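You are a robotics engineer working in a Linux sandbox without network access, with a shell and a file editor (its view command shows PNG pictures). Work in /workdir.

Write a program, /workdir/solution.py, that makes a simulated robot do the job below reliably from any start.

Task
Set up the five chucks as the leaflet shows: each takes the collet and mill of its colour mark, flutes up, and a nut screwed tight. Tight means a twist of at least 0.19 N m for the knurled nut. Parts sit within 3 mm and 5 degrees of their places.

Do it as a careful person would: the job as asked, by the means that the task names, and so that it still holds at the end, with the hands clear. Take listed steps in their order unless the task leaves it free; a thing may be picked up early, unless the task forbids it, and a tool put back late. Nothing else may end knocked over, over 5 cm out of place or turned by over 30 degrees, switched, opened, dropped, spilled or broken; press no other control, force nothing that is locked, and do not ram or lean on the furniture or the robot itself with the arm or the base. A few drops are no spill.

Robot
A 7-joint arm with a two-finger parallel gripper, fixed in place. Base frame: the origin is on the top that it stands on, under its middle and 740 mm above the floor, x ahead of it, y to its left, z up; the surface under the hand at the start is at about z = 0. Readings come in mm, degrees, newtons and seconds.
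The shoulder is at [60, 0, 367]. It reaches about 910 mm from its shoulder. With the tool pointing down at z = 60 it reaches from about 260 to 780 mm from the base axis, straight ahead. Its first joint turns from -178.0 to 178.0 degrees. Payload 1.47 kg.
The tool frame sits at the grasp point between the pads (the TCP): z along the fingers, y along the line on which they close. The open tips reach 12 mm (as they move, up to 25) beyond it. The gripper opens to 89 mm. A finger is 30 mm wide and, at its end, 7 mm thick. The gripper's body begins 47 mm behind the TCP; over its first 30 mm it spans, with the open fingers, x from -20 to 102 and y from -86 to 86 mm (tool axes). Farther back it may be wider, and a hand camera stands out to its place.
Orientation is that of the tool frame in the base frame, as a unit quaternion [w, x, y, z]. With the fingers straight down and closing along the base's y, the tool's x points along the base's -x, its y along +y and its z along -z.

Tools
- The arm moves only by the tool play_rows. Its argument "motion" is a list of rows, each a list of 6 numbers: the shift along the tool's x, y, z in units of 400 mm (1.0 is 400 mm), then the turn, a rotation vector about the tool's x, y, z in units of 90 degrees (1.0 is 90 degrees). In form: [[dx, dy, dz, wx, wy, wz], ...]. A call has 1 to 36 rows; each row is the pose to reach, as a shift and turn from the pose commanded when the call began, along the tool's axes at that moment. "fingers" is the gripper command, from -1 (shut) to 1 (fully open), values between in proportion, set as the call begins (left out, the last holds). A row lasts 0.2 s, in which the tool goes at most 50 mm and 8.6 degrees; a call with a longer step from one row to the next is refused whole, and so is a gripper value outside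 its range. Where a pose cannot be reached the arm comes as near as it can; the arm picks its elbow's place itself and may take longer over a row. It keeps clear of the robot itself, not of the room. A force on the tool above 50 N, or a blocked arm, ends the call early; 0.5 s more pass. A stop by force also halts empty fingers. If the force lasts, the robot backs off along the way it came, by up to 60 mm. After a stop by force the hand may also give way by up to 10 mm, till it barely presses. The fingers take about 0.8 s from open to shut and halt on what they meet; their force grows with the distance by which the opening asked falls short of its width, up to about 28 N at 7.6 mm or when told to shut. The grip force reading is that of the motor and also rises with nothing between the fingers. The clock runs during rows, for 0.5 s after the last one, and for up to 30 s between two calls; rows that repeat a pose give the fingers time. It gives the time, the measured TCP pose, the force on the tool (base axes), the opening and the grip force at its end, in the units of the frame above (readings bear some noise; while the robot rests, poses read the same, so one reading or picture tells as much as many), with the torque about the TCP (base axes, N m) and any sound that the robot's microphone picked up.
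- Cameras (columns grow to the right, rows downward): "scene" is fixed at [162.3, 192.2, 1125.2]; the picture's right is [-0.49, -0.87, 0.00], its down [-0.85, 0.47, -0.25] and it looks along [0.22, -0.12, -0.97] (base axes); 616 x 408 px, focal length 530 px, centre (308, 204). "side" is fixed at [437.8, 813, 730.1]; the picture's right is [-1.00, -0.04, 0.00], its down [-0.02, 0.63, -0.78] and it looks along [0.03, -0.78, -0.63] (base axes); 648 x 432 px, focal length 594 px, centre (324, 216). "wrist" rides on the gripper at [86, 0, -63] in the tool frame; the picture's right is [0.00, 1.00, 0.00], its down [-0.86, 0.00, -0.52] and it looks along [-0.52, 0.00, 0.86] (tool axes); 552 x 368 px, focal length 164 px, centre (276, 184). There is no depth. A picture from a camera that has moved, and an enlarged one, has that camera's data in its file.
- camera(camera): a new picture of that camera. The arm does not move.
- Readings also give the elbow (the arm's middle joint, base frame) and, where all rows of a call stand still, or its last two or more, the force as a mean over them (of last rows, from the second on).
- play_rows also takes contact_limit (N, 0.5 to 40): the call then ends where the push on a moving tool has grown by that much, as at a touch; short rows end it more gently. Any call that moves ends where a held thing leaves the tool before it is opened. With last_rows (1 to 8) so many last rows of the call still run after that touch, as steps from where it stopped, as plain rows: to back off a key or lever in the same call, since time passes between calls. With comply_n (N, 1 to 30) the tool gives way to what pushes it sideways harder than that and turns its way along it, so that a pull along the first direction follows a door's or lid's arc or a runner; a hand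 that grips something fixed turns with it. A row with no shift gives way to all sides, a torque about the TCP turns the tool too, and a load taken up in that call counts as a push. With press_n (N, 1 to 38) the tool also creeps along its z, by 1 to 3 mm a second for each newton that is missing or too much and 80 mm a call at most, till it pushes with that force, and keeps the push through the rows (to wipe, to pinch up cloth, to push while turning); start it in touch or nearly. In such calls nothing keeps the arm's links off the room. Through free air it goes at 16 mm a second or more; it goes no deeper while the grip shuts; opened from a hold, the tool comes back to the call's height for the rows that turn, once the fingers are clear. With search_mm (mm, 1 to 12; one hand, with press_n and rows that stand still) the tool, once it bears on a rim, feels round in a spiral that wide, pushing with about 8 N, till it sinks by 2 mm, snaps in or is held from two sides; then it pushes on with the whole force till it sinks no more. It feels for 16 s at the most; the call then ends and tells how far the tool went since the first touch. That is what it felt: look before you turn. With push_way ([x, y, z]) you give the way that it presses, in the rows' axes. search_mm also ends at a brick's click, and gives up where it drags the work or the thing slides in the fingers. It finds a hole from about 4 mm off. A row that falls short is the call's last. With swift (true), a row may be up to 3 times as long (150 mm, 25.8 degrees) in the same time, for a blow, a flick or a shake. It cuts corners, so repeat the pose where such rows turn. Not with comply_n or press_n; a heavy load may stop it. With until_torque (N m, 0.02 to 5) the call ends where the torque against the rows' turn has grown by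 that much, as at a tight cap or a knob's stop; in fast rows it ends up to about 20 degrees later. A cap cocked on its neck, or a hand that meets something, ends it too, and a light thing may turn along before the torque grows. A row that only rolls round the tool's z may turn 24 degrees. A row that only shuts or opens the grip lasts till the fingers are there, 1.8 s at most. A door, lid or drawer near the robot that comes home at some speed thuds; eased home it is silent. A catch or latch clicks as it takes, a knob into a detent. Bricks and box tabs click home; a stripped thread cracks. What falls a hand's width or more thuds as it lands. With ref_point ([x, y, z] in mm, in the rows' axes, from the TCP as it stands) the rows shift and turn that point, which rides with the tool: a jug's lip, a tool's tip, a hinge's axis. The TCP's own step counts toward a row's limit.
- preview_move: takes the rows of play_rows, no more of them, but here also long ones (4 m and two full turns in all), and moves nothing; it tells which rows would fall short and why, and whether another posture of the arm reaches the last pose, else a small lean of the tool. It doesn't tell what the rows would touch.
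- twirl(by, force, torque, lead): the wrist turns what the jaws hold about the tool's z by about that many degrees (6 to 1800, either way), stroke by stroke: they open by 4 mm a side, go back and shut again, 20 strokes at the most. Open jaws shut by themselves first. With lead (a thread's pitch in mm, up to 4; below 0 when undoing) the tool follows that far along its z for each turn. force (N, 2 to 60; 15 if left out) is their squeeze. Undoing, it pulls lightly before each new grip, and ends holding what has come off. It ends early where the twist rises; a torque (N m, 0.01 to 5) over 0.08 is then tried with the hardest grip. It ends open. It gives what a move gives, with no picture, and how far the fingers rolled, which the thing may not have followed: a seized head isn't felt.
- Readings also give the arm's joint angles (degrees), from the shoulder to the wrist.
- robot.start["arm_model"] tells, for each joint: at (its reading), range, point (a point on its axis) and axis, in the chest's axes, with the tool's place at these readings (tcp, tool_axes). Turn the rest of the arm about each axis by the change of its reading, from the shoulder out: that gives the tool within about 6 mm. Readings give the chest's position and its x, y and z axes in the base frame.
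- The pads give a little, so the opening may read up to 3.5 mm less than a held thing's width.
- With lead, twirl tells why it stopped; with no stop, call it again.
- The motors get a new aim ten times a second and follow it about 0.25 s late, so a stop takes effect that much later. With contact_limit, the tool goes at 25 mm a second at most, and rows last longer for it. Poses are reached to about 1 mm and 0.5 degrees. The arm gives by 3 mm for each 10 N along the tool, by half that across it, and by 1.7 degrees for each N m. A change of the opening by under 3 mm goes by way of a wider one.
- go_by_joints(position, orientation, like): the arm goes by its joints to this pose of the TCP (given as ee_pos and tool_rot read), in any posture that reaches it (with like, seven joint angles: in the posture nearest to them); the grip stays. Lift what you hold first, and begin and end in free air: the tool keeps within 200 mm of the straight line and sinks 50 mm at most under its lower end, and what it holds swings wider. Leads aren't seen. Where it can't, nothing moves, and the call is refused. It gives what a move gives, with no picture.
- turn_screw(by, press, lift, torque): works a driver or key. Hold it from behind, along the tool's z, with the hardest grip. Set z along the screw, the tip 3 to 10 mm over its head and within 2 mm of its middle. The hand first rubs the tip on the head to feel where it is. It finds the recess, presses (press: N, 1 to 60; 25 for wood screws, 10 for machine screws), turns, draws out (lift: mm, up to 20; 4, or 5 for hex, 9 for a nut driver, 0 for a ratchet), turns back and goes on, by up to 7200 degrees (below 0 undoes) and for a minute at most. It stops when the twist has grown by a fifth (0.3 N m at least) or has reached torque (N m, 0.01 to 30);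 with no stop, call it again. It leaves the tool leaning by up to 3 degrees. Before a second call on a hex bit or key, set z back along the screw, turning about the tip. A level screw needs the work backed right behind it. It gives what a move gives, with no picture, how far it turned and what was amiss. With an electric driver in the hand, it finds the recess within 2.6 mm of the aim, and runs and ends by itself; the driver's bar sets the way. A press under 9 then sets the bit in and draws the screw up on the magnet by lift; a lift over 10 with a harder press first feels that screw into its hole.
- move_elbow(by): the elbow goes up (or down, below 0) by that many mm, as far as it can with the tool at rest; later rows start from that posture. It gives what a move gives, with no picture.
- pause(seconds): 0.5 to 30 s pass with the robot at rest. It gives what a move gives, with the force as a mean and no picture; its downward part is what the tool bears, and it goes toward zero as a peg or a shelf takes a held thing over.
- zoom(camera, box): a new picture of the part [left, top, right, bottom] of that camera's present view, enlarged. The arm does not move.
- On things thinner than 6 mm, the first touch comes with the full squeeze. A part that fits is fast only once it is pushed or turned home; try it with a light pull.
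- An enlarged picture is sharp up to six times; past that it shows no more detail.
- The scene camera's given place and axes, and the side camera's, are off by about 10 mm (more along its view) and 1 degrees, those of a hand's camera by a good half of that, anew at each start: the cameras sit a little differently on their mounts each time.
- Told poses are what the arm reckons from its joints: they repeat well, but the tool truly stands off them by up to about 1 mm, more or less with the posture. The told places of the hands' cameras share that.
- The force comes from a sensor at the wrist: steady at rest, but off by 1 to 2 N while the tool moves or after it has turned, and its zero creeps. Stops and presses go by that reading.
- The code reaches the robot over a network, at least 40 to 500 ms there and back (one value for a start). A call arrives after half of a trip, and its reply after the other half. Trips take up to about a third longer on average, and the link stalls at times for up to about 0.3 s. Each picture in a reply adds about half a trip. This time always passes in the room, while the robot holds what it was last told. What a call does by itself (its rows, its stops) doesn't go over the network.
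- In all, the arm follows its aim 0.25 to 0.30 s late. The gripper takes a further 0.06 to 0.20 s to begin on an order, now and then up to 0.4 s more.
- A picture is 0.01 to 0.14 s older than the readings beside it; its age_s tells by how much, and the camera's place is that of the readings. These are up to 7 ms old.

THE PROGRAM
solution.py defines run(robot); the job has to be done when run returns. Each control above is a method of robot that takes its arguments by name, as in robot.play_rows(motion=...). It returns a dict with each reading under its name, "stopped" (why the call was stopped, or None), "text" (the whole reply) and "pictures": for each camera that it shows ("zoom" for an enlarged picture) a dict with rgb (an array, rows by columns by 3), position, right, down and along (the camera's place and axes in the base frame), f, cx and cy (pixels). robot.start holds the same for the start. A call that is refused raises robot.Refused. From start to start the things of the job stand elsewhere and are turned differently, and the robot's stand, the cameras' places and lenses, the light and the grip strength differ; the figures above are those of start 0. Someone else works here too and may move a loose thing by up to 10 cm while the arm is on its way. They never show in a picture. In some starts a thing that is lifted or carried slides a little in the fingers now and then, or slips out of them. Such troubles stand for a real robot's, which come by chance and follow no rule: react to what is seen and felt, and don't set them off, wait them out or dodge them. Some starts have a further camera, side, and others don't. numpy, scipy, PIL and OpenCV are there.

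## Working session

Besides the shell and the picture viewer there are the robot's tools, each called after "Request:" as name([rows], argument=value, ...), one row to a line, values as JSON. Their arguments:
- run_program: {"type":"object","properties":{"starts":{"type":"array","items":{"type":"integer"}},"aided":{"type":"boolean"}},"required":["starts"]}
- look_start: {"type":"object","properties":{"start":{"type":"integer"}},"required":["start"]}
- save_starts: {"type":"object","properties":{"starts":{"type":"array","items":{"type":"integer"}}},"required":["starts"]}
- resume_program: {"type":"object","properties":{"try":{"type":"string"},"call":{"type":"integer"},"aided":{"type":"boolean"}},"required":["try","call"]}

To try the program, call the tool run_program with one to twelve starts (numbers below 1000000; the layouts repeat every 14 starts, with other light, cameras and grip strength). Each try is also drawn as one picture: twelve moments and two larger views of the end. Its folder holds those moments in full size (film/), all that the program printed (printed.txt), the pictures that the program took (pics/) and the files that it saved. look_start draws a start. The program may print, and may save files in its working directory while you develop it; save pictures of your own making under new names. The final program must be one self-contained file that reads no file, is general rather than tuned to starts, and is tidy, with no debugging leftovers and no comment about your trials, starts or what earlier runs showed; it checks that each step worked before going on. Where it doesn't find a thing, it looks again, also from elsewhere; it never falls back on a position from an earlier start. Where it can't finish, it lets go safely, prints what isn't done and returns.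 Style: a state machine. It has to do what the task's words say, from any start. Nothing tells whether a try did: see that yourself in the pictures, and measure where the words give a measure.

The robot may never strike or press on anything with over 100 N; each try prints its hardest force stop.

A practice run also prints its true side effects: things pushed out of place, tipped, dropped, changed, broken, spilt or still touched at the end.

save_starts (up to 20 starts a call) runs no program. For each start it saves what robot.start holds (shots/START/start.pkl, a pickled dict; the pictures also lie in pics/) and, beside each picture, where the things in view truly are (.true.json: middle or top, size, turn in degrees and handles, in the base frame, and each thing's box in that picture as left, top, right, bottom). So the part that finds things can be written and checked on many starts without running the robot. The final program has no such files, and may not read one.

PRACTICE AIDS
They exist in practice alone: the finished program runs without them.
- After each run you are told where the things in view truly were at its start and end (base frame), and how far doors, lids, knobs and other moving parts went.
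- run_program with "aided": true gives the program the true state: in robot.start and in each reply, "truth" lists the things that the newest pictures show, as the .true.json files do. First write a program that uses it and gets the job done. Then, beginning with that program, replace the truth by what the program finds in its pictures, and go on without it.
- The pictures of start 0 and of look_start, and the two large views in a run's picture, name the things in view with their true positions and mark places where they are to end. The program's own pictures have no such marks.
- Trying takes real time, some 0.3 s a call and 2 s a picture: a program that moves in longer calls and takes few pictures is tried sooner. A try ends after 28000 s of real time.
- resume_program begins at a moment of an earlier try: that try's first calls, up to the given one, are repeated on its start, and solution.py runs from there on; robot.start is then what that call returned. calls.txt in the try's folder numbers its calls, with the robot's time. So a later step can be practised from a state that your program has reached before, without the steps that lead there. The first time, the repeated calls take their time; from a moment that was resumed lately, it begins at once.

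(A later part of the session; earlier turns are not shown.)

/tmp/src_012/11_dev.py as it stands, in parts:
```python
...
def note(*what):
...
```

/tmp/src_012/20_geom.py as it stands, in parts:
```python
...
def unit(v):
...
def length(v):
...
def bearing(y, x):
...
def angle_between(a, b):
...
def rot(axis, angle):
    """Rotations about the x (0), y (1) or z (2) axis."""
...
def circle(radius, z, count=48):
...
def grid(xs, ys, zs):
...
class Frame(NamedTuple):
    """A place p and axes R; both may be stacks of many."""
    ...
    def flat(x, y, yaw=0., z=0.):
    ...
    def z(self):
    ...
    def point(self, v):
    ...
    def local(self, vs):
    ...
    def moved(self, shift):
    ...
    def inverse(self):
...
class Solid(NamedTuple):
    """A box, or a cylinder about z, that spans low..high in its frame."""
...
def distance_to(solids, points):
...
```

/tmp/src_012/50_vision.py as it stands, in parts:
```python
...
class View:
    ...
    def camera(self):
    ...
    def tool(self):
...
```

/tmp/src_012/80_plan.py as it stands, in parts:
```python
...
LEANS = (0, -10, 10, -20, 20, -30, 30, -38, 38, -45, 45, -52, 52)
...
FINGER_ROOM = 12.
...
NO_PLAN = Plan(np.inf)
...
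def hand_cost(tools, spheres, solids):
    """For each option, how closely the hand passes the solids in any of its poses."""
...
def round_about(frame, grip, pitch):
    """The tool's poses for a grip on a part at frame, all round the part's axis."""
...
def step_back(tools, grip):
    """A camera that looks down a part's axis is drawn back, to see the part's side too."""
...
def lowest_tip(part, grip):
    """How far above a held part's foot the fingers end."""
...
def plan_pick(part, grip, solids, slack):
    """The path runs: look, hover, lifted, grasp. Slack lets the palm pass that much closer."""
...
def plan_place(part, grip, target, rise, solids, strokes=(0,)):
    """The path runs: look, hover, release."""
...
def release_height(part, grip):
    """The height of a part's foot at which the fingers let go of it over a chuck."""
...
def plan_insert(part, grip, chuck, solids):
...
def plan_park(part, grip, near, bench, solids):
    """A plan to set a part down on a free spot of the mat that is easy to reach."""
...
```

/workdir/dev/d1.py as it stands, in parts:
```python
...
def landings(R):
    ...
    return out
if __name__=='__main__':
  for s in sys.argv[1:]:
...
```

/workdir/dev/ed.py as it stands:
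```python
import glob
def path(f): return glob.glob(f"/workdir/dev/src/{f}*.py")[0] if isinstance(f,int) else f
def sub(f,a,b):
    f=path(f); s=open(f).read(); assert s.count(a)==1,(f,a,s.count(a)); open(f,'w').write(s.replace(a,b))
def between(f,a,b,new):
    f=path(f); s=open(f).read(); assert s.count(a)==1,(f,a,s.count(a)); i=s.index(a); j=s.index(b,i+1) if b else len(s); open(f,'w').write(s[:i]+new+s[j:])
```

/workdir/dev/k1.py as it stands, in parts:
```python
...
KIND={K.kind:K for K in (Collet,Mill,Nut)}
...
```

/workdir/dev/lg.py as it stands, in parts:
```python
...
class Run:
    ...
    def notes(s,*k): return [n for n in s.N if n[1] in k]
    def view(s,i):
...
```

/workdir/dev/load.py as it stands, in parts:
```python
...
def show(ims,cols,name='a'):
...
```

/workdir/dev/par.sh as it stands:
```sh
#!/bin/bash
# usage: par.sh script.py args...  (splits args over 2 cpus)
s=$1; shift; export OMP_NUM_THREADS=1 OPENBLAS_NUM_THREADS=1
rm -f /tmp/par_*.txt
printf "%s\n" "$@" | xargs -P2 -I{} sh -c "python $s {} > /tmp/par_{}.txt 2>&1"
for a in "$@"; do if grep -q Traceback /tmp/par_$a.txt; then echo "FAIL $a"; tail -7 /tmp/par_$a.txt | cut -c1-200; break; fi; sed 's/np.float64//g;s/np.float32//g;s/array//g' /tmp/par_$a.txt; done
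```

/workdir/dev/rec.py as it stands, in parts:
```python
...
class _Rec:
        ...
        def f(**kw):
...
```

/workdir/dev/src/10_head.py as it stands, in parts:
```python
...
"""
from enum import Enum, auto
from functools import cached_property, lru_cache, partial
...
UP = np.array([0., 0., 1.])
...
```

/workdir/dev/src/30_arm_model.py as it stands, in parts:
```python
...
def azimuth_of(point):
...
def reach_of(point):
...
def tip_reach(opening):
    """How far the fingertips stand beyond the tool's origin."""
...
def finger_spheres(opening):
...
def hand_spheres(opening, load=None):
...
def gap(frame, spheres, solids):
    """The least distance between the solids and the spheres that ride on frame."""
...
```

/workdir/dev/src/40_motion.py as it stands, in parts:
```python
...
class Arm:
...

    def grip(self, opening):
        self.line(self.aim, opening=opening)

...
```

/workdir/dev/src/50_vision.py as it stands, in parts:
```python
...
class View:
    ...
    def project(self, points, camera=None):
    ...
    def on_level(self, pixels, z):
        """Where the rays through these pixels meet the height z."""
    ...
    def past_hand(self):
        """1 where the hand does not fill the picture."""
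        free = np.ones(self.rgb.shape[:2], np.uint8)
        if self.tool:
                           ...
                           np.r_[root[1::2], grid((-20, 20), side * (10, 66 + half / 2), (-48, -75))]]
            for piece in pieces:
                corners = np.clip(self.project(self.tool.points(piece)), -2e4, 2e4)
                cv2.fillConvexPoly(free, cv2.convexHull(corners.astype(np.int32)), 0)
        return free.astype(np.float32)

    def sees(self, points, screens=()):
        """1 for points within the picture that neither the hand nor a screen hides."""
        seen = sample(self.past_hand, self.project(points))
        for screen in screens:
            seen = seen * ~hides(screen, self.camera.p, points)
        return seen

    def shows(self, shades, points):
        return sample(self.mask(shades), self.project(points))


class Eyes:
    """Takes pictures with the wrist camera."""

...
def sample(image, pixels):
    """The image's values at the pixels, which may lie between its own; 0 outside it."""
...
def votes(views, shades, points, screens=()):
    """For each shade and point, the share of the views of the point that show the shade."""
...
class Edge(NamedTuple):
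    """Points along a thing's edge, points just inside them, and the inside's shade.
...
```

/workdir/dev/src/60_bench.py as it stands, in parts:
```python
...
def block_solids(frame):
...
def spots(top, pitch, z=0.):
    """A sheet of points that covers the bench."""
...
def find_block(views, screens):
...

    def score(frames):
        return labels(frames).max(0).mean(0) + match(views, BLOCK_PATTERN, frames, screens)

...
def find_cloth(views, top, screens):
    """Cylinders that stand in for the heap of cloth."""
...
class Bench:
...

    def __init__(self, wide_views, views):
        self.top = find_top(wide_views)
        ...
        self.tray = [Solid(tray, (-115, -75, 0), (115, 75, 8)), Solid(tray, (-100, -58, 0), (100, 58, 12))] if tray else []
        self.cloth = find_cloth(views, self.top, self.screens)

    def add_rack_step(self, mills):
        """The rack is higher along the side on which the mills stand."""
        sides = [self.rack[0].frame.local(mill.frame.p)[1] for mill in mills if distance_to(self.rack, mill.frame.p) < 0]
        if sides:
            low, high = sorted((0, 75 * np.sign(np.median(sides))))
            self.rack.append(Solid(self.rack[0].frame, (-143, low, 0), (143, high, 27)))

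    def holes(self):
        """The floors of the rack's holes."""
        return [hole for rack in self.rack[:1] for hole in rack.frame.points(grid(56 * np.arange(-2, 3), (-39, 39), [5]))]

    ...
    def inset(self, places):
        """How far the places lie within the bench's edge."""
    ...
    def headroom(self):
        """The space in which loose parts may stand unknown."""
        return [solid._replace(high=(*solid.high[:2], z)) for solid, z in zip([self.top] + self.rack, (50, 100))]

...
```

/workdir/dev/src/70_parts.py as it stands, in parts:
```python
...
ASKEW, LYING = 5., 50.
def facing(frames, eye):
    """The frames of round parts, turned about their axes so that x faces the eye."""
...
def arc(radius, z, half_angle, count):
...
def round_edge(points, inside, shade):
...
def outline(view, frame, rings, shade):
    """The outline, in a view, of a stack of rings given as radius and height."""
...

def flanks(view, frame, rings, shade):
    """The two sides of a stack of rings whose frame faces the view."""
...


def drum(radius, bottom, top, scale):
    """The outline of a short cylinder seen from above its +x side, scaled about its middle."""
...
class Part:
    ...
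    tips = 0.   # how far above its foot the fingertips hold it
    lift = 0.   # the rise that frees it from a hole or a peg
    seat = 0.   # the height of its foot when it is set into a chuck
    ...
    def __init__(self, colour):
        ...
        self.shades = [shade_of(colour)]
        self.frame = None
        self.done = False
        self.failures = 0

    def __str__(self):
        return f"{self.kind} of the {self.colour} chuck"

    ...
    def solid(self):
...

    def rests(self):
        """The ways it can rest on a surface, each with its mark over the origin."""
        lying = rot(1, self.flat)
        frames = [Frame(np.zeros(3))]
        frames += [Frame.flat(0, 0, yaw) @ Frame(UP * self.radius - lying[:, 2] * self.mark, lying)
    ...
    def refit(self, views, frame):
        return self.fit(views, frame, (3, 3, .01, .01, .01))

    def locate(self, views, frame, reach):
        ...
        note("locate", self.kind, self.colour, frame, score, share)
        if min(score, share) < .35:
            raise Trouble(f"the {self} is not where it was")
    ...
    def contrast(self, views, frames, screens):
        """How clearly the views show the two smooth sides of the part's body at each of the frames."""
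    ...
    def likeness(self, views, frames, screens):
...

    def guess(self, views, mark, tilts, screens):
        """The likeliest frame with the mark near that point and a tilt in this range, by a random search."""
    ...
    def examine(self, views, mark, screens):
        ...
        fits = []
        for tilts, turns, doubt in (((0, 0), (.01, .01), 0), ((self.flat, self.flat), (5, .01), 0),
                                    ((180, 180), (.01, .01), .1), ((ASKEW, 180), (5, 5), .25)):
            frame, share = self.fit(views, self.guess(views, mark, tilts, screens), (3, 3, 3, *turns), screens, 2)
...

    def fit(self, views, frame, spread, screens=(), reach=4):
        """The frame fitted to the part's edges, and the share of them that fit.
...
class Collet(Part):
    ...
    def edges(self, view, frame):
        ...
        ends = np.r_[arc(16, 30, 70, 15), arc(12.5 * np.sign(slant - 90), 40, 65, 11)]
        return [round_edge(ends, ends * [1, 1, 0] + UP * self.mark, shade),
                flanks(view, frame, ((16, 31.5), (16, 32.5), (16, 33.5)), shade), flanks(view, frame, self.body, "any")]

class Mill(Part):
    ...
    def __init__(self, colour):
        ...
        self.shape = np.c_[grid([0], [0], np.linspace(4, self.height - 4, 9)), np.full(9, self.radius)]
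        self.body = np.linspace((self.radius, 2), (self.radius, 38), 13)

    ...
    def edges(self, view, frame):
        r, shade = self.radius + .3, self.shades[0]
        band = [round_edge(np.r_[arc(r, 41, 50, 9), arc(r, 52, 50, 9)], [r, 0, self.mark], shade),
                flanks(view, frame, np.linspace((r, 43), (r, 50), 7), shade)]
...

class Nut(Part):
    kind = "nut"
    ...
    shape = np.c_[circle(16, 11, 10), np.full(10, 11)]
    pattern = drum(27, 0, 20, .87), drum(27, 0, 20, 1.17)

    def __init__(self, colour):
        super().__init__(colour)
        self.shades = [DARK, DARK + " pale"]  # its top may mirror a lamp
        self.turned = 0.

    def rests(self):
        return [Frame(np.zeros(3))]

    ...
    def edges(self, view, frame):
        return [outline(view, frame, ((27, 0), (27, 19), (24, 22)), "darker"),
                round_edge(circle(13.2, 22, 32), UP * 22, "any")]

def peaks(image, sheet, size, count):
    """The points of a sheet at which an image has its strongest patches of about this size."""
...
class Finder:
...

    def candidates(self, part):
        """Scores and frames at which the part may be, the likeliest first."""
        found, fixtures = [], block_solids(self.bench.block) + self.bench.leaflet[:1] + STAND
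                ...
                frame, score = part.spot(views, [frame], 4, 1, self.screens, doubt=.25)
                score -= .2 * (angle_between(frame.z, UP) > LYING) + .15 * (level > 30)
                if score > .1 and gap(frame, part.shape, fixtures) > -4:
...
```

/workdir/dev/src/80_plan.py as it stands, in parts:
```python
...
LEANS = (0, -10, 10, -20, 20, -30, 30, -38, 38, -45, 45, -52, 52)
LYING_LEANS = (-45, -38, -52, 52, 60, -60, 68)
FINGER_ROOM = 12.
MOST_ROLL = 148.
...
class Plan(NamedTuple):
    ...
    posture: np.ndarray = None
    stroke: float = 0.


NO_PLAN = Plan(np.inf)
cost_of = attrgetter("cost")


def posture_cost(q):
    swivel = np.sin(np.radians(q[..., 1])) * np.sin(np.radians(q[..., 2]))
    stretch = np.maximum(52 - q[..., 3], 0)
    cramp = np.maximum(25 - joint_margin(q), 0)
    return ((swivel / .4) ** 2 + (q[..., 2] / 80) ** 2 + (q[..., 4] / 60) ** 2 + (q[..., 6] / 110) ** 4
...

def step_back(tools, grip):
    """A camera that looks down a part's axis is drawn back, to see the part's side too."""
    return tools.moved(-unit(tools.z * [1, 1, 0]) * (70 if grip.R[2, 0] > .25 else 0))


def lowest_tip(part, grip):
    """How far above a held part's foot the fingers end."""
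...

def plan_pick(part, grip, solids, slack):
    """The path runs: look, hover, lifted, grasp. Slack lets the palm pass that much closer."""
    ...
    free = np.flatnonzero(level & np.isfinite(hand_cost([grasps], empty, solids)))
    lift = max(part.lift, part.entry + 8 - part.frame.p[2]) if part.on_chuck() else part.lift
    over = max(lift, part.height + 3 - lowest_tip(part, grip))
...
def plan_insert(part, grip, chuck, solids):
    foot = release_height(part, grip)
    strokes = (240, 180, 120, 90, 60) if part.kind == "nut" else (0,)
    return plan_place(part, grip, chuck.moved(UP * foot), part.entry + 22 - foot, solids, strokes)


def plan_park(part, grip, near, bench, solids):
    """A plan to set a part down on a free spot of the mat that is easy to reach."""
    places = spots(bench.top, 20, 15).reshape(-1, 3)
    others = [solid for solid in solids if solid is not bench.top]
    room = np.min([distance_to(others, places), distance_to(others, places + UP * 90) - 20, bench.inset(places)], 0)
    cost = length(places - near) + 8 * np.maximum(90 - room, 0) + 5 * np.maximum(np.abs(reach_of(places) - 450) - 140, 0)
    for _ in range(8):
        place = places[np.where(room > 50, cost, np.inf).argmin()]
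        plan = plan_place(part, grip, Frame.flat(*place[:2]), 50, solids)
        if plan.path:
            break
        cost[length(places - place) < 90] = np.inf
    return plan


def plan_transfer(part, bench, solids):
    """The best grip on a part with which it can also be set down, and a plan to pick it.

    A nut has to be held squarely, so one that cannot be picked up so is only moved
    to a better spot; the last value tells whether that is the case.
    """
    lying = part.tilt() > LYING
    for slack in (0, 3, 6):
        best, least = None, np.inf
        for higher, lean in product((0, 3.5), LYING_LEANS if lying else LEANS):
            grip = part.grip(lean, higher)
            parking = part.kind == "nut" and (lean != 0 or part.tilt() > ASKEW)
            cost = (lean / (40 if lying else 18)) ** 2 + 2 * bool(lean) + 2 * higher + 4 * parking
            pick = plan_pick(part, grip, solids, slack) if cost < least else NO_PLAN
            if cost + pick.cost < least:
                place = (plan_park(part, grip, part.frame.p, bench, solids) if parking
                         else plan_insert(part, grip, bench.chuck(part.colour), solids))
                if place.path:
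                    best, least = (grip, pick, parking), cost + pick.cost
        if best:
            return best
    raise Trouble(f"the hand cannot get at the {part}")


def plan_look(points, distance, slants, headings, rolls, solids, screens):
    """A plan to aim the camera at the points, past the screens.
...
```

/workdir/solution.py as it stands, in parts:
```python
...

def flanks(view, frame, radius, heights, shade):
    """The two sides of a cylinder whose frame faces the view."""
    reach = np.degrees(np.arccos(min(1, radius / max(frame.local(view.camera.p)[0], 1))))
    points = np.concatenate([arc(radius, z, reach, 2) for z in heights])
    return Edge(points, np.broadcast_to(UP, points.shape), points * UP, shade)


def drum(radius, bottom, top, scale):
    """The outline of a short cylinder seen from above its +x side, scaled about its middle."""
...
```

```bash
cd /workdir/dev; python - <<'E'
from ed import *
between(70,'def flanks(','def drum(','''def flanks(view, frame, radius, heights, shade):
    """The two sides of a cylinder whose frame faces the view."""
    reach = np.degrees(np.arccos(min(1, radius / max(frame.local(view.camera.p)[0], 1))))
    points = np.concatenate([arc(radius, z, reach, 2) for z in heights])
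    return Edge(points, np.broadcast_to(UP, points.shape), points * UP, shade)


''')
sub(70,'''        return [round_edge(ends, ends * [1, 1, 0] + UP * self.mark, shade),
                flanks(view, frame, ((16, 31.5), (16, 32.5), (16, 33.5)), shade), flanks(view, frame, self.body, "any")]''','''        return [round_edge(ends, ends * [1, 1, 0] + UP * self.mark, shade), flanks(view, frame, 16, (31.5, 32.5, 33.5), shade)]''')
between(70,'        band = [round_edge','class Nut','''        return [round_edge(np.r_[arc(r, 41, 50, 9), arc(r, 52, 50, 9)], [r, 0, self.mark], shade),
                flanks(view, frame, r, np.linspace(43, 50, 7), shade)]


''')
sub(70,'(5, .01), 0)','(1, .01), 0)')
sub(70,'(5, 5), .25)','(1, 1), .25)')
E
./par.sh x1.py 012_112 012_113 012_114 012_117 012_118 012_119 011_101
```

```text
   -0.38/0.28 -0.00/0.00 -0.25/0.38 FALSE374 0.40/0.51 +1.00/0.73 -0.66/0.23 +0.86/0.72 FALSE582 0.50/0.44 -0.44/0.22 +1.00/0.69 +1.00/0.78 +1.00/0.81
   +0.81/0.84 +0.83/0.88 +0.65/1.00 +0.87/0.76 +0.67/0.73 +0.81/1.00 -0.21/0.22 -0.44/0.38
114 444 collet green 155 NONE [  6.9   6.3 -11.7] 0 [0.3, 0.23, 0.02] [-0.05, 0.32, 0.13] [0.38, 0.16, 0.05] [-0.46, 0.27, 0.17]
114 639 mill green 0 NONE [0.9 1.6 2.9] 0 [0.71, 0.31, 0.3] [0.0, 0.15, 0.03] [0.71, 0.28, 0.36] [0.77, 0.42, 0.25]
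   +1.00/0.99 +1.00/0.87 -0.43/0.28 +0.55/0.81 +0.70/0.91 -0.36/0.22 +1.00/0.75 -0.25/0.47 -0.31/0.06 -0.43/0.30 -0.41/0.06 -0.64/0.17 -0.56/0.25 -0.62/0.34
117 137 collet red 82 NONE [-1.1 -0.9  0.1] 82 [0.8, 0.25, -0.09] [-0.02, 0.69, 0.24] [0.61, 0.22, -0.2] [0.83, 0.25, 0.19]
   -0.35/0.27 -0.29/0.23 -0.52/0.28 +1.00/0.72 +0.99/0.72 -0.53/0.30
118 382 mill red 0 NONE [-4.1 -3.2 -7.8] 90 [0.07, 0.27, -0.03] [0.54, 0.23, 0.0] [0.0, 0.0, 0.6] [0.52, 0.2, 0.17]
   +0.91/0.91 +0.81/0.97 -0.43/0.18 -0.00/0.00 -0.65/0.14 -0.61/0.34 -0.69/0.36 -0.61/0.27
119 291 mill red 90 NONE [ 2.7 -0.2  4.4] 90 [0.87, 0.19, 0.12] [0.96, 0.38, 0.73] [0.89, 0.12, -0.05] [0.97, 0.34, 0.68]
119 358 mill blue 0 OK  [-0.5  0.1  2.5] 0 [0.94, 0.59, 0.44] [0.5, 0.17, 0.0] [0.95, 0.59, 0.19] [0.96, 0.62, 0.29]
   +1.00/0.97 +1.00/0.97 +1.00/0.70 -0.74/0.28 +0.63/0.67
   +0.78/0.92
```

```bash
cd /workdir/dev; cat > d3.py <<'E'
from d1 import *
for s in sys.argv[1:]:
    R=Run(s)
    for d in landings(R):
        p=KIND[d['kind']](d['col']); t=d['t']
        n=[n for n in R.notes('leads') if n[0]>d['i']][0]; L=[x[2] for x in n[2] if x[:2]==[d['kind'],d['col']]]
        if not L or d['kind']=='nut': continue
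        r=[(round(float(sc),2),int(length(f.point(UP*p.mark)-t['centre']))) for sc,f in L[0]]
        if not r or r[0][1]>22 or r[0][0]<.45: print(s[-3:],d['i'],d['kind'],d['col'],t['centre'],t['tilt'],r)
E
python d3.py 012_112 012_113 012_114 012_117 012_118 012_119
```

```text
112 109 collet white [378.0, -224.0, 14.0] 82 [(0.43, 199), (0.42, 609), (0.37, 310)]
112 195 collet green [373.0, 6.0, 82.0] 0 [(0.27, 358), (0.16, 56), (0.13, 343)]
112 396 mill blue [384.0, -44.0, 72.0] 0 [(0.23, 91)]
113 162 collet yellow [573.0, 99.0, 14.0] 82 [(0.53, 29), (0.41, 279), (0.38, 357)]
113 388 collet yellow [568.0, 98.0, 14.0] 82 [(0.5, 28), (0.39, 279), (0.37, 362)]
113 1049 mill white [149.0, -80.0, 11.0] 96 [(0.56, 571), (0.43, 591), (0.36, 201)]
114 164 collet red [534.0, -245.0, 82.0] 0 [(0.39, 54), (0.29, 183)]
114 595 mill green [712.0, -326.0, 75.0] 0 [(0.44, 16), (0.28, 342), (0.27, 383)]
114 660 mill white [206.0, -245.0, 105.0] 0 [(0.36, 426), (0.33, 246), (0.33, 205)]
114 734 mill yellow [529.0, -200.0, 70.0] 0 [(0.33, 270), (0.32, 360), (0.31, 412)]
117 70 collet red [304.0, -96.0, 48.0] 82 [(0.32, 13), (0.3, 476), (0.1, 472)]
117 172 collet yellow [334.0, 74.0, 54.0] 0 [(0.37, 424), (0.36, 556), (0.32, 459)]
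117 486 mill white [418.0, 147.0, 73.0] 144 [(0.41, 388), (0.38, 354), (0.36, 596)]
118 93 collet red [655.0, 87.0, 14.0] 82 [(0.67, 29), (0.32, 251), (0.2, 225)]
118 157 collet blue [515.0, 84.0, 14.0] 82 [(0.54, 29), (0.25, 251), (0.21, 205)]
118 305 mill red [617.0, 327.0, 71.0] 0 [(0.39, 28), (0.28, 49), (0.18, 56)]
118 616 mill green [513.0, 115.0, 80.0] 0 [(0.26, 177), (0.26, 145), (0.24, 38)]
118 711 mill white [259.0, -134.0, 7.0] 90 [(0.49, 126), (0.38, 558), (0.38, 153)]
119 373 mill green [626.0, 176.0, 63.0] 0 [(0.42, 19), (0.29, 699), (0.24, 251)]
```

```bash
cd /workdir/dev; cat > d4.py <<'E'
from d1 import *
def surveys(R):
    S=R.notes('state'); return [[k for k in range(a[0],b[0]) if R.L[k]['name']=='zoom'] for a,b in zip(S,S[1:]) if a[2]=='SURVEY']
def change(v,old):
    o=min(old,key=lambda w:length(w.camera.p-v.camera.p)+length(w.centre-v.centre))
    h,w=v.rgb.shape[:2]; px=grid(range(w),range(h),[0])[:,:2].reshape(h,w,2)
    at=o.project(v.on_level(px,20)); k=np.ones((3,3))
    lo,hi=(sample(f(o.tones,k),at) for f in (cv2.erode,cv2.dilate))
    t=v.tones-np.median(v.tones-(lo+hi)/2,(0,1))
    print(round(length(o.camera.p-v.camera.p),1),end=' ')
    return np.maximum(lo-t,t-hi).max(-1)*(lo.min(-1)>2.9)
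if __name__=='__main__':
    R=Run(sys.argv[1]); S=surveys(R); i=int(sys.argv[2]); j=[k for k,s in enumerate(S) if s[0]>i][0]
    d=[d for d in landings(R) if d['i']==i][0]
    old=[R.view(k) for k in S[j-1]]; new=[v for v in map(R.view,S[j]) if v.sees(np.array(d['t']['centre']))>0][:3]
    show([v.rgb.clip(0,255).astype(np.uint8) for v in new]+[(change(v,old)*800).clip(0,255).astype(np.uint8) for v in new],len(new))
E
python d4.py 012_117 486
```

```text
1.0 1.6 
```

View /workdir/view/a.png

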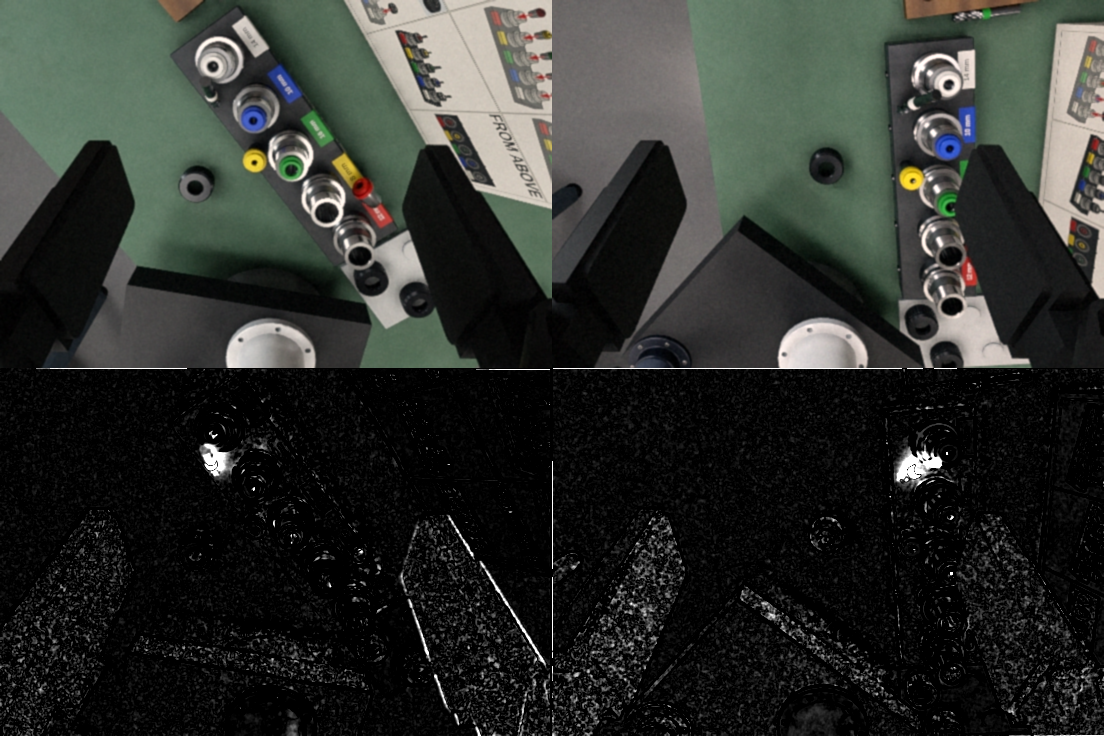

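```bash
cd /workdir/dev; python - <<'E'
from ed import *
# ---- vision
sub(50,'''            for piece in pieces:
                corners = np.clip(self.project(self.tool.points(piece)), -2e4, 2e4)
                cv2.fillConvexPoly(free, cv2.convexHull(corners.astype(np.int32)), 0)
        return free.astype(np.float32)
''','''            for piece in pieces:
                self.blot(free, self.tool.points(piece))
        return free

    def blot(self, image, points):
        """Clears an image of this view's size within the outline of the points."""
        if (self.camera.local(points)[:, 2] > 0).any():
            corners = np.clip(self.project(points), -2e4, 2e4)
            cv2.fillConvexPoly(image, cv2.convexHull(corners.astype(np.int32)), 0)

    def change(self, former):
        """How fully each pixel differs from a former view that was taken from the same place."""
        pixels = former.project(self.on_level(np.indices(self.rgb.shape[1::-1]).T, 20))
        low, high = (sample(bound(former.tones, np.ones((3, 3))), pixels) for bound in (cv2.erode, cv2.dilate))
        tones = self.tones - np.median(self.tones - (low + high) / 2, (0, 1))
        change = np.interp(np.maximum(low - tones, tones - high).max(-1), (.12, .3), (0, 1))
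        return np.float32(change * (sample(former.past_hand, pixels) > .99))
''')
sub(50,'free = np.ones(self.rgb.shape[:2], np.uint8)','free = np.ones(self.rgb.shape[:2], np.float32)')
# ---- bench
sub(60,'def __init__(self, wide_views, views):','def __init__(self, wide_views, views, former=None):')
between(60,'''        self.cloth = find_cloth''','    def holes','''        self.cloth = find_cloth(views, self.top, self.screens)
        if former and self.rack and former.rack[1:]:
            self.add_rack_step([rack.p + former.rack[1].frame.R[:, 1]])

    def add_rack_step(self, mills):
        """The rack is higher along the side on which the mills stand."""
        sides = [self.rack[0].frame.local(foot)[1] for foot in mills if distance_to(self.rack, foot) < 1]
        if sides and not self.rack[1:]:
            frame = self.rack[0].frame @ Frame.flat(0, 0, 180 * (np.median(sides) < 0))
            self.rack.append(Solid(frame, (-143, 0, 0), (143, 75, 29)))

''')
sub(60,'''        return [solid._replace(high=(*solid.high[:2], z)) for solid, z in zip([self.top] + self.rack, (50, 100))]''',
'''        flats = [self.top] + block_solids(self.block)[:1] + self.rack
        return [solid._replace(high=(*solid.high[:2], z)) for solid, z in zip(flats, (50, 115, 110))]''')
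# ---- parts
sub(70,'''        self.frame = None
        self.done = False
        self.failures = 0
''','''        self.frame = None
        self.last = None  # where its mark was when it was lost
        self.done = False
        self.failures = self.parkings = 0
        self.turned = 0.
''')
sub(70,'''  # its top may mirror a lamp
        self.turned = 0.
''','''  # its top may mirror a lamp
''')
sub(70,'''    lift = 0.   # the rise''','''    shifts = (0, 3.5)  # by how much higher they may hold it
    lift = 0.   # the rise''')
between(70,'    def grip(','    def rests','''    def lose(self):
        if self.frame:
            self.frame, self.last = None, self.frame.point(UP * self.mark)

    def grip(self, lean=0., higher=0.):
        """The tool's frame in the part's; a positive lean raises the camera's side.

        On a part that has fallen over, the fingers' lowest corners stay just over the ground.
        """
        axes, tip, tilt = rot(1, -lean) @ rot(0, 180), tip_reach(2 * self.radius), self.tilt()
        if tilt < LYING:
            height, on_pad = self.tips + higher - lean ** 2 / 800, [-np.clip(lean / 4, -7, 7), 0, tip]
        else:
            height = self.tips + higher + 5.5
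            slope, tilt = np.radians([lean - np.sign(lean) * tilt, tilt])
            ground = self.radius * np.sin(tilt) + (self.height - height) * abs(np.cos(tilt))
            within = min(6, (ground - .7) / (np.cos(slope) + abs(np.sin(slope))))
            on_pad = [(within - 15) * np.sign(slope.round(1)), 0, tip - within]
        return Frame(UP * height - axes @ on_pad, axes)

    def rest(self, tilt, yaw=0.):
        """Its frame when it stands, or lies at this tilt, on the ground with its mark over the origin."""
        axes = rot(2, yaw) @ rot(1, tilt)
        return Frame(UP * (self.radius if tilt else self.mark) - axes[:, 2] * self.mark, axes)

''')
between(70,'''    def rests(self):
        """The ways''','    def score(','''    def rests(self):
        return [self.rest(0)] + [self.rest(self.flat, yaw) for yaw in range(0, 360, 15)]

''')
sub(70,'return [Frame(np.zeros(3))]','return [self.rest(0)]')
sub(70,'''        return self.fit(views, frame, (3, 3, .01, .01, .01))
''','''        yaw = 2 if angle_between(frame.z, UP) > ASKEW else .01
        return self.fit(views, frame, (3, 3, .01, yaw, .01))
''')
sub(70,'if min(score, share) < .35:','if min(score, share) < .35 and share < .6:')
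between(70,'    def guess(','    def fit(','''    def guess(self, views, marks, tilts, screens):
        """The likeliest frame with a tilt in this range, by a random search that begins at the marks."""
        chance = np.random.default_rng(0)
        poses = np.c_[marks, chance.uniform((0, tilts[0]), (360, tilts[1]), (len(marks), 2))]
        for spread in .7 ** np.arange(8):
            axes = rot(2, poses[:, 3]) @ rot(1, np.clip(poses[:, 4], *tilts))
            frames = Frame(poses[:, :3] - self.mark * axes[..., 2], axes)
            best = np.argsort(-self.likeness(views, frames, screens))[:60]
            poses = chance.normal(np.repeat(poses[best], 15, 0), spread * np.array([2, 2, 2, 12, 12]))
            poses[::5, 3:] = 180 + poses[::5, 3:] * [1, -1]
        return frames.pick(best[0])

    def examine(self, views, near, solids, screens):
        """How the part rests near a point, going by close views, and how sure that is."""
        places = near + grid(*[np.arange(-54, 55, 3)] * 3)
        odds = (votes(views, self.shades[:1], places, screens)[0] + .1) ** 4 * np.exp(-(length(places - near) / 30) ** 2)
        odds = odds * (distance_to(solids, places) > 2) + 1e-12
        chance = np.random.default_rng(0)
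        marks = chance.normal(chance.choice(places, 8000, p=odds / odds.sum()), self.radius / 3)
        fits = []
        for tilts, turns, doubt in (((0, 0), (.01, .01), 0), ((self.flat, self.flat), (1, .01), 0),
                                    ((180, 180), (.01, .01), .1), ((ASKEW, 180), (2, 2), .2)):
            frame, share = self.fit(views, self.guess(views, marks, tilts, screens), (3, 3, 3, *turns), screens, 3)
            doubt += .4 * (gap(frame, self.shape, solids[:2]) < -6)
            fits.append((frame, share + self.likeness(views, frame, screens) / 3 - doubt))
            note("guess", frame, self.score(views, frame, screens), share, self.contrast(views, frame, screens))
        note("examine", self.kind, self.colour, *max(fits, key=itemgetter(1)), 0, near, len(views))
        return max(fits, key=itemgetter(1))

''')
sub(70,'''        self.body = np.linspace((self.radius, 2)''','''        self.shifts = (0, 3.5, self.height - 64, -16, -34, -50)
        self.body = np.linspace((self.radius, 2)''')
sub(70,'''drum(27, 0, 20, 1.17)
''','''drum(27, 0, 20, 1.17)
    body = np.linspace((27, 2), (27, 17), 4)
''')
between(70,'''        return [outline(view, frame, ((27, 0)''','def peaks','''        bore, face = (13.2, 22) if frame.local(view.camera.p)[2] > self.mark else (22.3, 0)
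        return [outline(view, frame, ((27, 0), (27, 19), (24, 22)), "darker"),
                round_edge(circle(bore, face, 32), UP * face, "any")]


def changes(views, former_views, bench, known):
    """Points at which the bench looks other than it did, apart from the known places; the clearest first."""
    sheets = np.stack([spots(bench.top, 4, z) for z in (10, 35, 60, 85, 110)])
    shown, seen = np.zeros(sheets.shape[:-1]), .7
    for view, former in product(views, former_views):
        if length(view.camera.p - former.camera.p) + length(view.centre - former.centre) < 6:
            change = view.change(former)
            for points in known:
                view.blot(change, points)
            in_sight = view.sees(sheets, bench.screens)
            shown, seen = shown + in_sight * sample(change, view.project(sheets)), seen + in_sight
    strength = np.stack([cv2.GaussianBlur(sheet, (0, 0), 2.5) for sheet in shown / seen])
    strength[distance_to(block_solids(bench.block), sheets) < 0] = 0
    found = []
    while strength.max() > .04 and len(found) < 4:
        found.append(sheets.reshape(-1, 3)[strength.argmax()])
        note("change", found[-1], strength.max())
        strength[length((sheets - found[-1])[..., :2]) < 50] = 0
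    return found


''')
sub(70,'''    def candidates(self, part):
        """Scores''','''    def candidates(self, part):
        """Scores''')
sub(70,'''                score -= .2 * (angle_between(frame.z, UP) > LYING) + .15 * (level > 30)''','''                score -= .2 * (angle_between(frame.z, UP) > LYING) + .15 * (level > 30)''')
# ---- plan
sub(80,'LYING_LEANS = (-45, -38, -52, 52, 60, -60, 68)\n','')
sub(80,'''    stroke: float = 0.


NO_PLAN''','''    stroke: float = 0.


class Transfer(NamedTuple):
    """How to pick a part up, and whether it is only to be parked for a better grip."""
    pick: Plan
    opening: float
    parking: bool


NO_PLAN''')
between(80,'def step_back','def lowest_tip','''def step_back(tools, grip):
    """A camera that looks down a standing part's axis is drawn back, to see the part's side too."""
    return tools.moved(-70 * unit(tools.z * [1, 1, 0]) * (np.minimum(grip.R[2, 0], tools.R[:, 2, :1]) > .25))


''')
between(80,'def plan_pick','    lift = max','''def plan_pick(part, grip, solids, slack=0):
    """The path runs: look, hover, lifted, grasp. Slack lets the hand pass that much closer."""
    width = 2 * part.radius
    empty = np.r_[hand_spheres(width + FINGER_ROOM - slack), finger_spheres(width)]
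    laden = hand_spheres(width, part.spheres(grip.inverse()) - [0, 0, 0, 3])
    for spheres in (empty, laden):
        spheres[spheres[:, 2] < -30, 3] -= slack
    if part.tilt() > LYING:  # the fingertips may brush the ground
        solids = [solid._replace(frame=solid.frame.moved(-3 * UP)) for solid in solids]
    grasps = round_about(facing(part.frame, part.frame.p + [1, 0, 1e3]), grip, 3.75)
    level = np.abs(grasps.R[:, 2, 1]) < (.05 if part.tilt() > LYING else .3) + slack / 10
    free = np.flatnonzero(level & np.isfinite(hand_cost([grasps], empty, solids)))
''')
sub(80,'''    foot = release_height(part, grip)
    strokes''','''    foot = release_height(part, grip)
    if foot > part.entry - 8:
        return NO_PLAN
    strokes''')
between(80,'def plan_park','def plan_look','''def plan_park(part, grip, near, bench, solids):
    """A plan to stand or lay a part on a free spot of the mat, from which it is easy to pick up."""
    places = spots(bench.top, 20, 15).reshape(-1, 3)
    others = [solid for solid in solids if solid is not bench.top]
    room = np.min([distance_to(others, places), distance_to(others, places + UP * 90) - 20, bench.inset(places)], 0)
    cost = length(places - near) + 8 * np.maximum(90 - room, 0) + 5 * np.maximum(np.abs(reach_of(places) - 450) - 140, 0)
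    parked = copy(part)
    upright = angle_between(-grip.z, UP) < 56 and lowest_tip(part, grip) > 1
    tilt, yaws, lean, short = (0, [0], 0, 0) if upright else (part.flat, (180, 135, 225, 90, 270), -45, 15)
    for _ in range(8):
        place = places[np.where(room > 50, cost, np.inf).argmin()] * [1, 1, 0]
        for yaw in yaws:
            parked.frame = part.rest(tilt, azimuth_of(place) + yaw).moved(place)
            plan = plan_place(part, grip, parked.frame.moved(UP * short), 50, solids)
            if plan.path and plan_pick(parked, parked.grip(lean), solids).path:
                return plan
        cost[length(places - place) < 90] = np.inf
    return NO_PLAN


def grips(part):
    """The leans and heights at which a part may be gripped, each with a cost."""
    tilt = part.tilt()
    for higher, slope in product(part.shifts, LEANS):
        cost = 3.7 * np.sqrt(abs(higher))
        if tilt < LYING:
            yield slope, higher, cost + (slope / 18) ** 2 + 2 * bool(slope)
        else:
            yield from ((slope + lean, higher, cost + (slope / 40) ** 2) for lean in (-tilt, tilt) if abs(slope + lean) < 146)


def plan_transfer(part, bench, solids):
    """The best way to pick a part up such that it can also be set down; None if there is none."""
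    chuck = bench.chuck(part.colour)
    options = [(cost + 12, lean, higher, True) for lean, higher, cost in grips(part)]
    options += [(cost, lean, higher, False) for lean, higher, cost in grips(part)
                if (lean == 0 and part.tilt() < ASKEW if part.kind == "nut" else abs(lean) < 62)]
    for slack in (0, 3, 6):
        best, least, picks = None, np.inf, {}
        for cost, lean, higher, parking in sorted(options):
            if cost >= least:
                break
            grip = part.grip(lean, higher)
            pick = picks[lean, higher] = picks.get((lean, higher)) or plan_pick(part, grip, solids, slack)
            if cost + pick.cost < least and not (parking and best and not best.parking and part.kind != "nut"):
                place = plan_park(part, grip, part.frame.p, bench, solids) if parking else plan_insert(part, grip, chuck, solids)
                if place.path:
                    best, least = Transfer(pick, 2 * part.radius + FINGER_ROOM - slack, parking), cost + pick.cost
                    note("option", lean, higher, slack, parking, least)
        if best:
            return best
    return None


def plan_nudge(part, solids):
    """A plan to roll a part out of a tight spot with the shut fingers. The path runs: hover, touch, end."""
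    tilt = np.radians(part.tilt())
    over_mark = min(part.radius / (np.sin(tilt) + 1e-6), part.height - part.mark if np.cos(tilt) > .7 else np.inf,
                    part.mark if np.cos(tilt) < -.7 else np.inf)
    heading, roll, _ = grid(bearing(*part.frame.z[1::-1]) + np.arange(0, 360, 30), (0, 180), [0]).T
    ways, axes = rot(2, heading)[..., 0], rot(2, heading + roll) @ rot(0, 180)
    touch = part.frame.point(UP * part.mark) + UP * (over_mark + tip_reach(0)) + ways * max(16.2 - part.radius, 0)
    path = [Frame(touch + shift, axes) for shift in (UP * 50 + ways * 10, 0, ways * 30)]
    free = gap(part.frame.moved(ways * 25 + UP * 4), part.shape, solids) > 1
    costs = hand_cost([tool.moved(ways * 4) for tool in path], hand_spheres(0), solids)
    return choose(path, np.where(free, costs + 30 * np.abs(ways @ part.frame.z), np.inf), solids)


''')
sub(10,'from enum','from copy import copy\nfrom enum')
E
cat w.py | head -30
```

```text
from f1 import *
def world(s,k=0):
    """bench from the pictures, parts from the truth"""
    f=f'/tmp/world_{s}.pkl'; B=Bench.__new__(Bench)
    if '_' not in s:
        B.__dict__=pickle.load(open(f'/tmp/bench{s}.pkl','rb')); T=truth(int(s)); bias=0
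    else:
        if not os.path.exists(f):
            R=Run(s); W,V,T=survey(R); pickle.dump((Bench(W,V).__dict__,T,R.bias),open(f,'wb'))
        B.__dict__,T,bias=pickle.load(open(f,'rb'))
    P=[]; cs=list(COLOURS)
    for t in T:
        k=[K for K in (Collet,Mill,Nut) if K.kind in t['name']]
        if k:
            p=k[0](cs.pop() if k[0] is Nut else t['name'].split('-')[0]); p.frame=Frame(np.array(t['centre'])+bias-UP*p.height/2); P.append(p)
    B.add_rack_step([p for p in P if p.kind=='mill'])
    return B,sorted(P,key=lambda p:(p.kind,abs(reach_of(p.frame.p)-450)))
import __main__,t1
if __name__=='__main__':
  for s in sys.argv[1:]:
    B,P=world(s); print('==',s); q=plain_posture(-30,450,400,15)
    for p in P:
        t=time.time(); th=B.solids()+STAND+[o.solid() for o in P if o is not p]; S=th+B.walls(); c=p.colour; n=[]
        try:
            g,a,b,park=plan_transfer(p,B.chuck(c),B.top,S); t1=time.time()
            n.append(len(Router(Space(th+[p.solid()],B.walls(),hand_spheres(2*p.radius+12)),q,a.posture).find())-1)
            n.append(len(Router(Space(th,B.walls(),hand_spheres(2*p.radius,p.spheres(g.inverse()))),nearest_posture(a.path[1],a.posture),b.posture).find())-1); q=b.posture
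            lean=round(np.degrees(np.arcsin(g.R[2,0])))
            if abs(lean)>20 or a.cost>6 or time.time()-t>12 or max(n)>3: print('  ',p.kind,p.colour,p.frame.p[:2].round(),'lean',lean,'hi %.0f'%(g.p-p.grip(lean).p)[2],'pick %.1f place %.1f'%(a.cost,b.cost),a.posture.round(),(a.path[1].p-a.path[2].p).round(),n,'t%.0f+%.0f'%(t1-t,time.time()-t1))
        except Trouble as e: print('  !!',p,p.frame.p,e)
```

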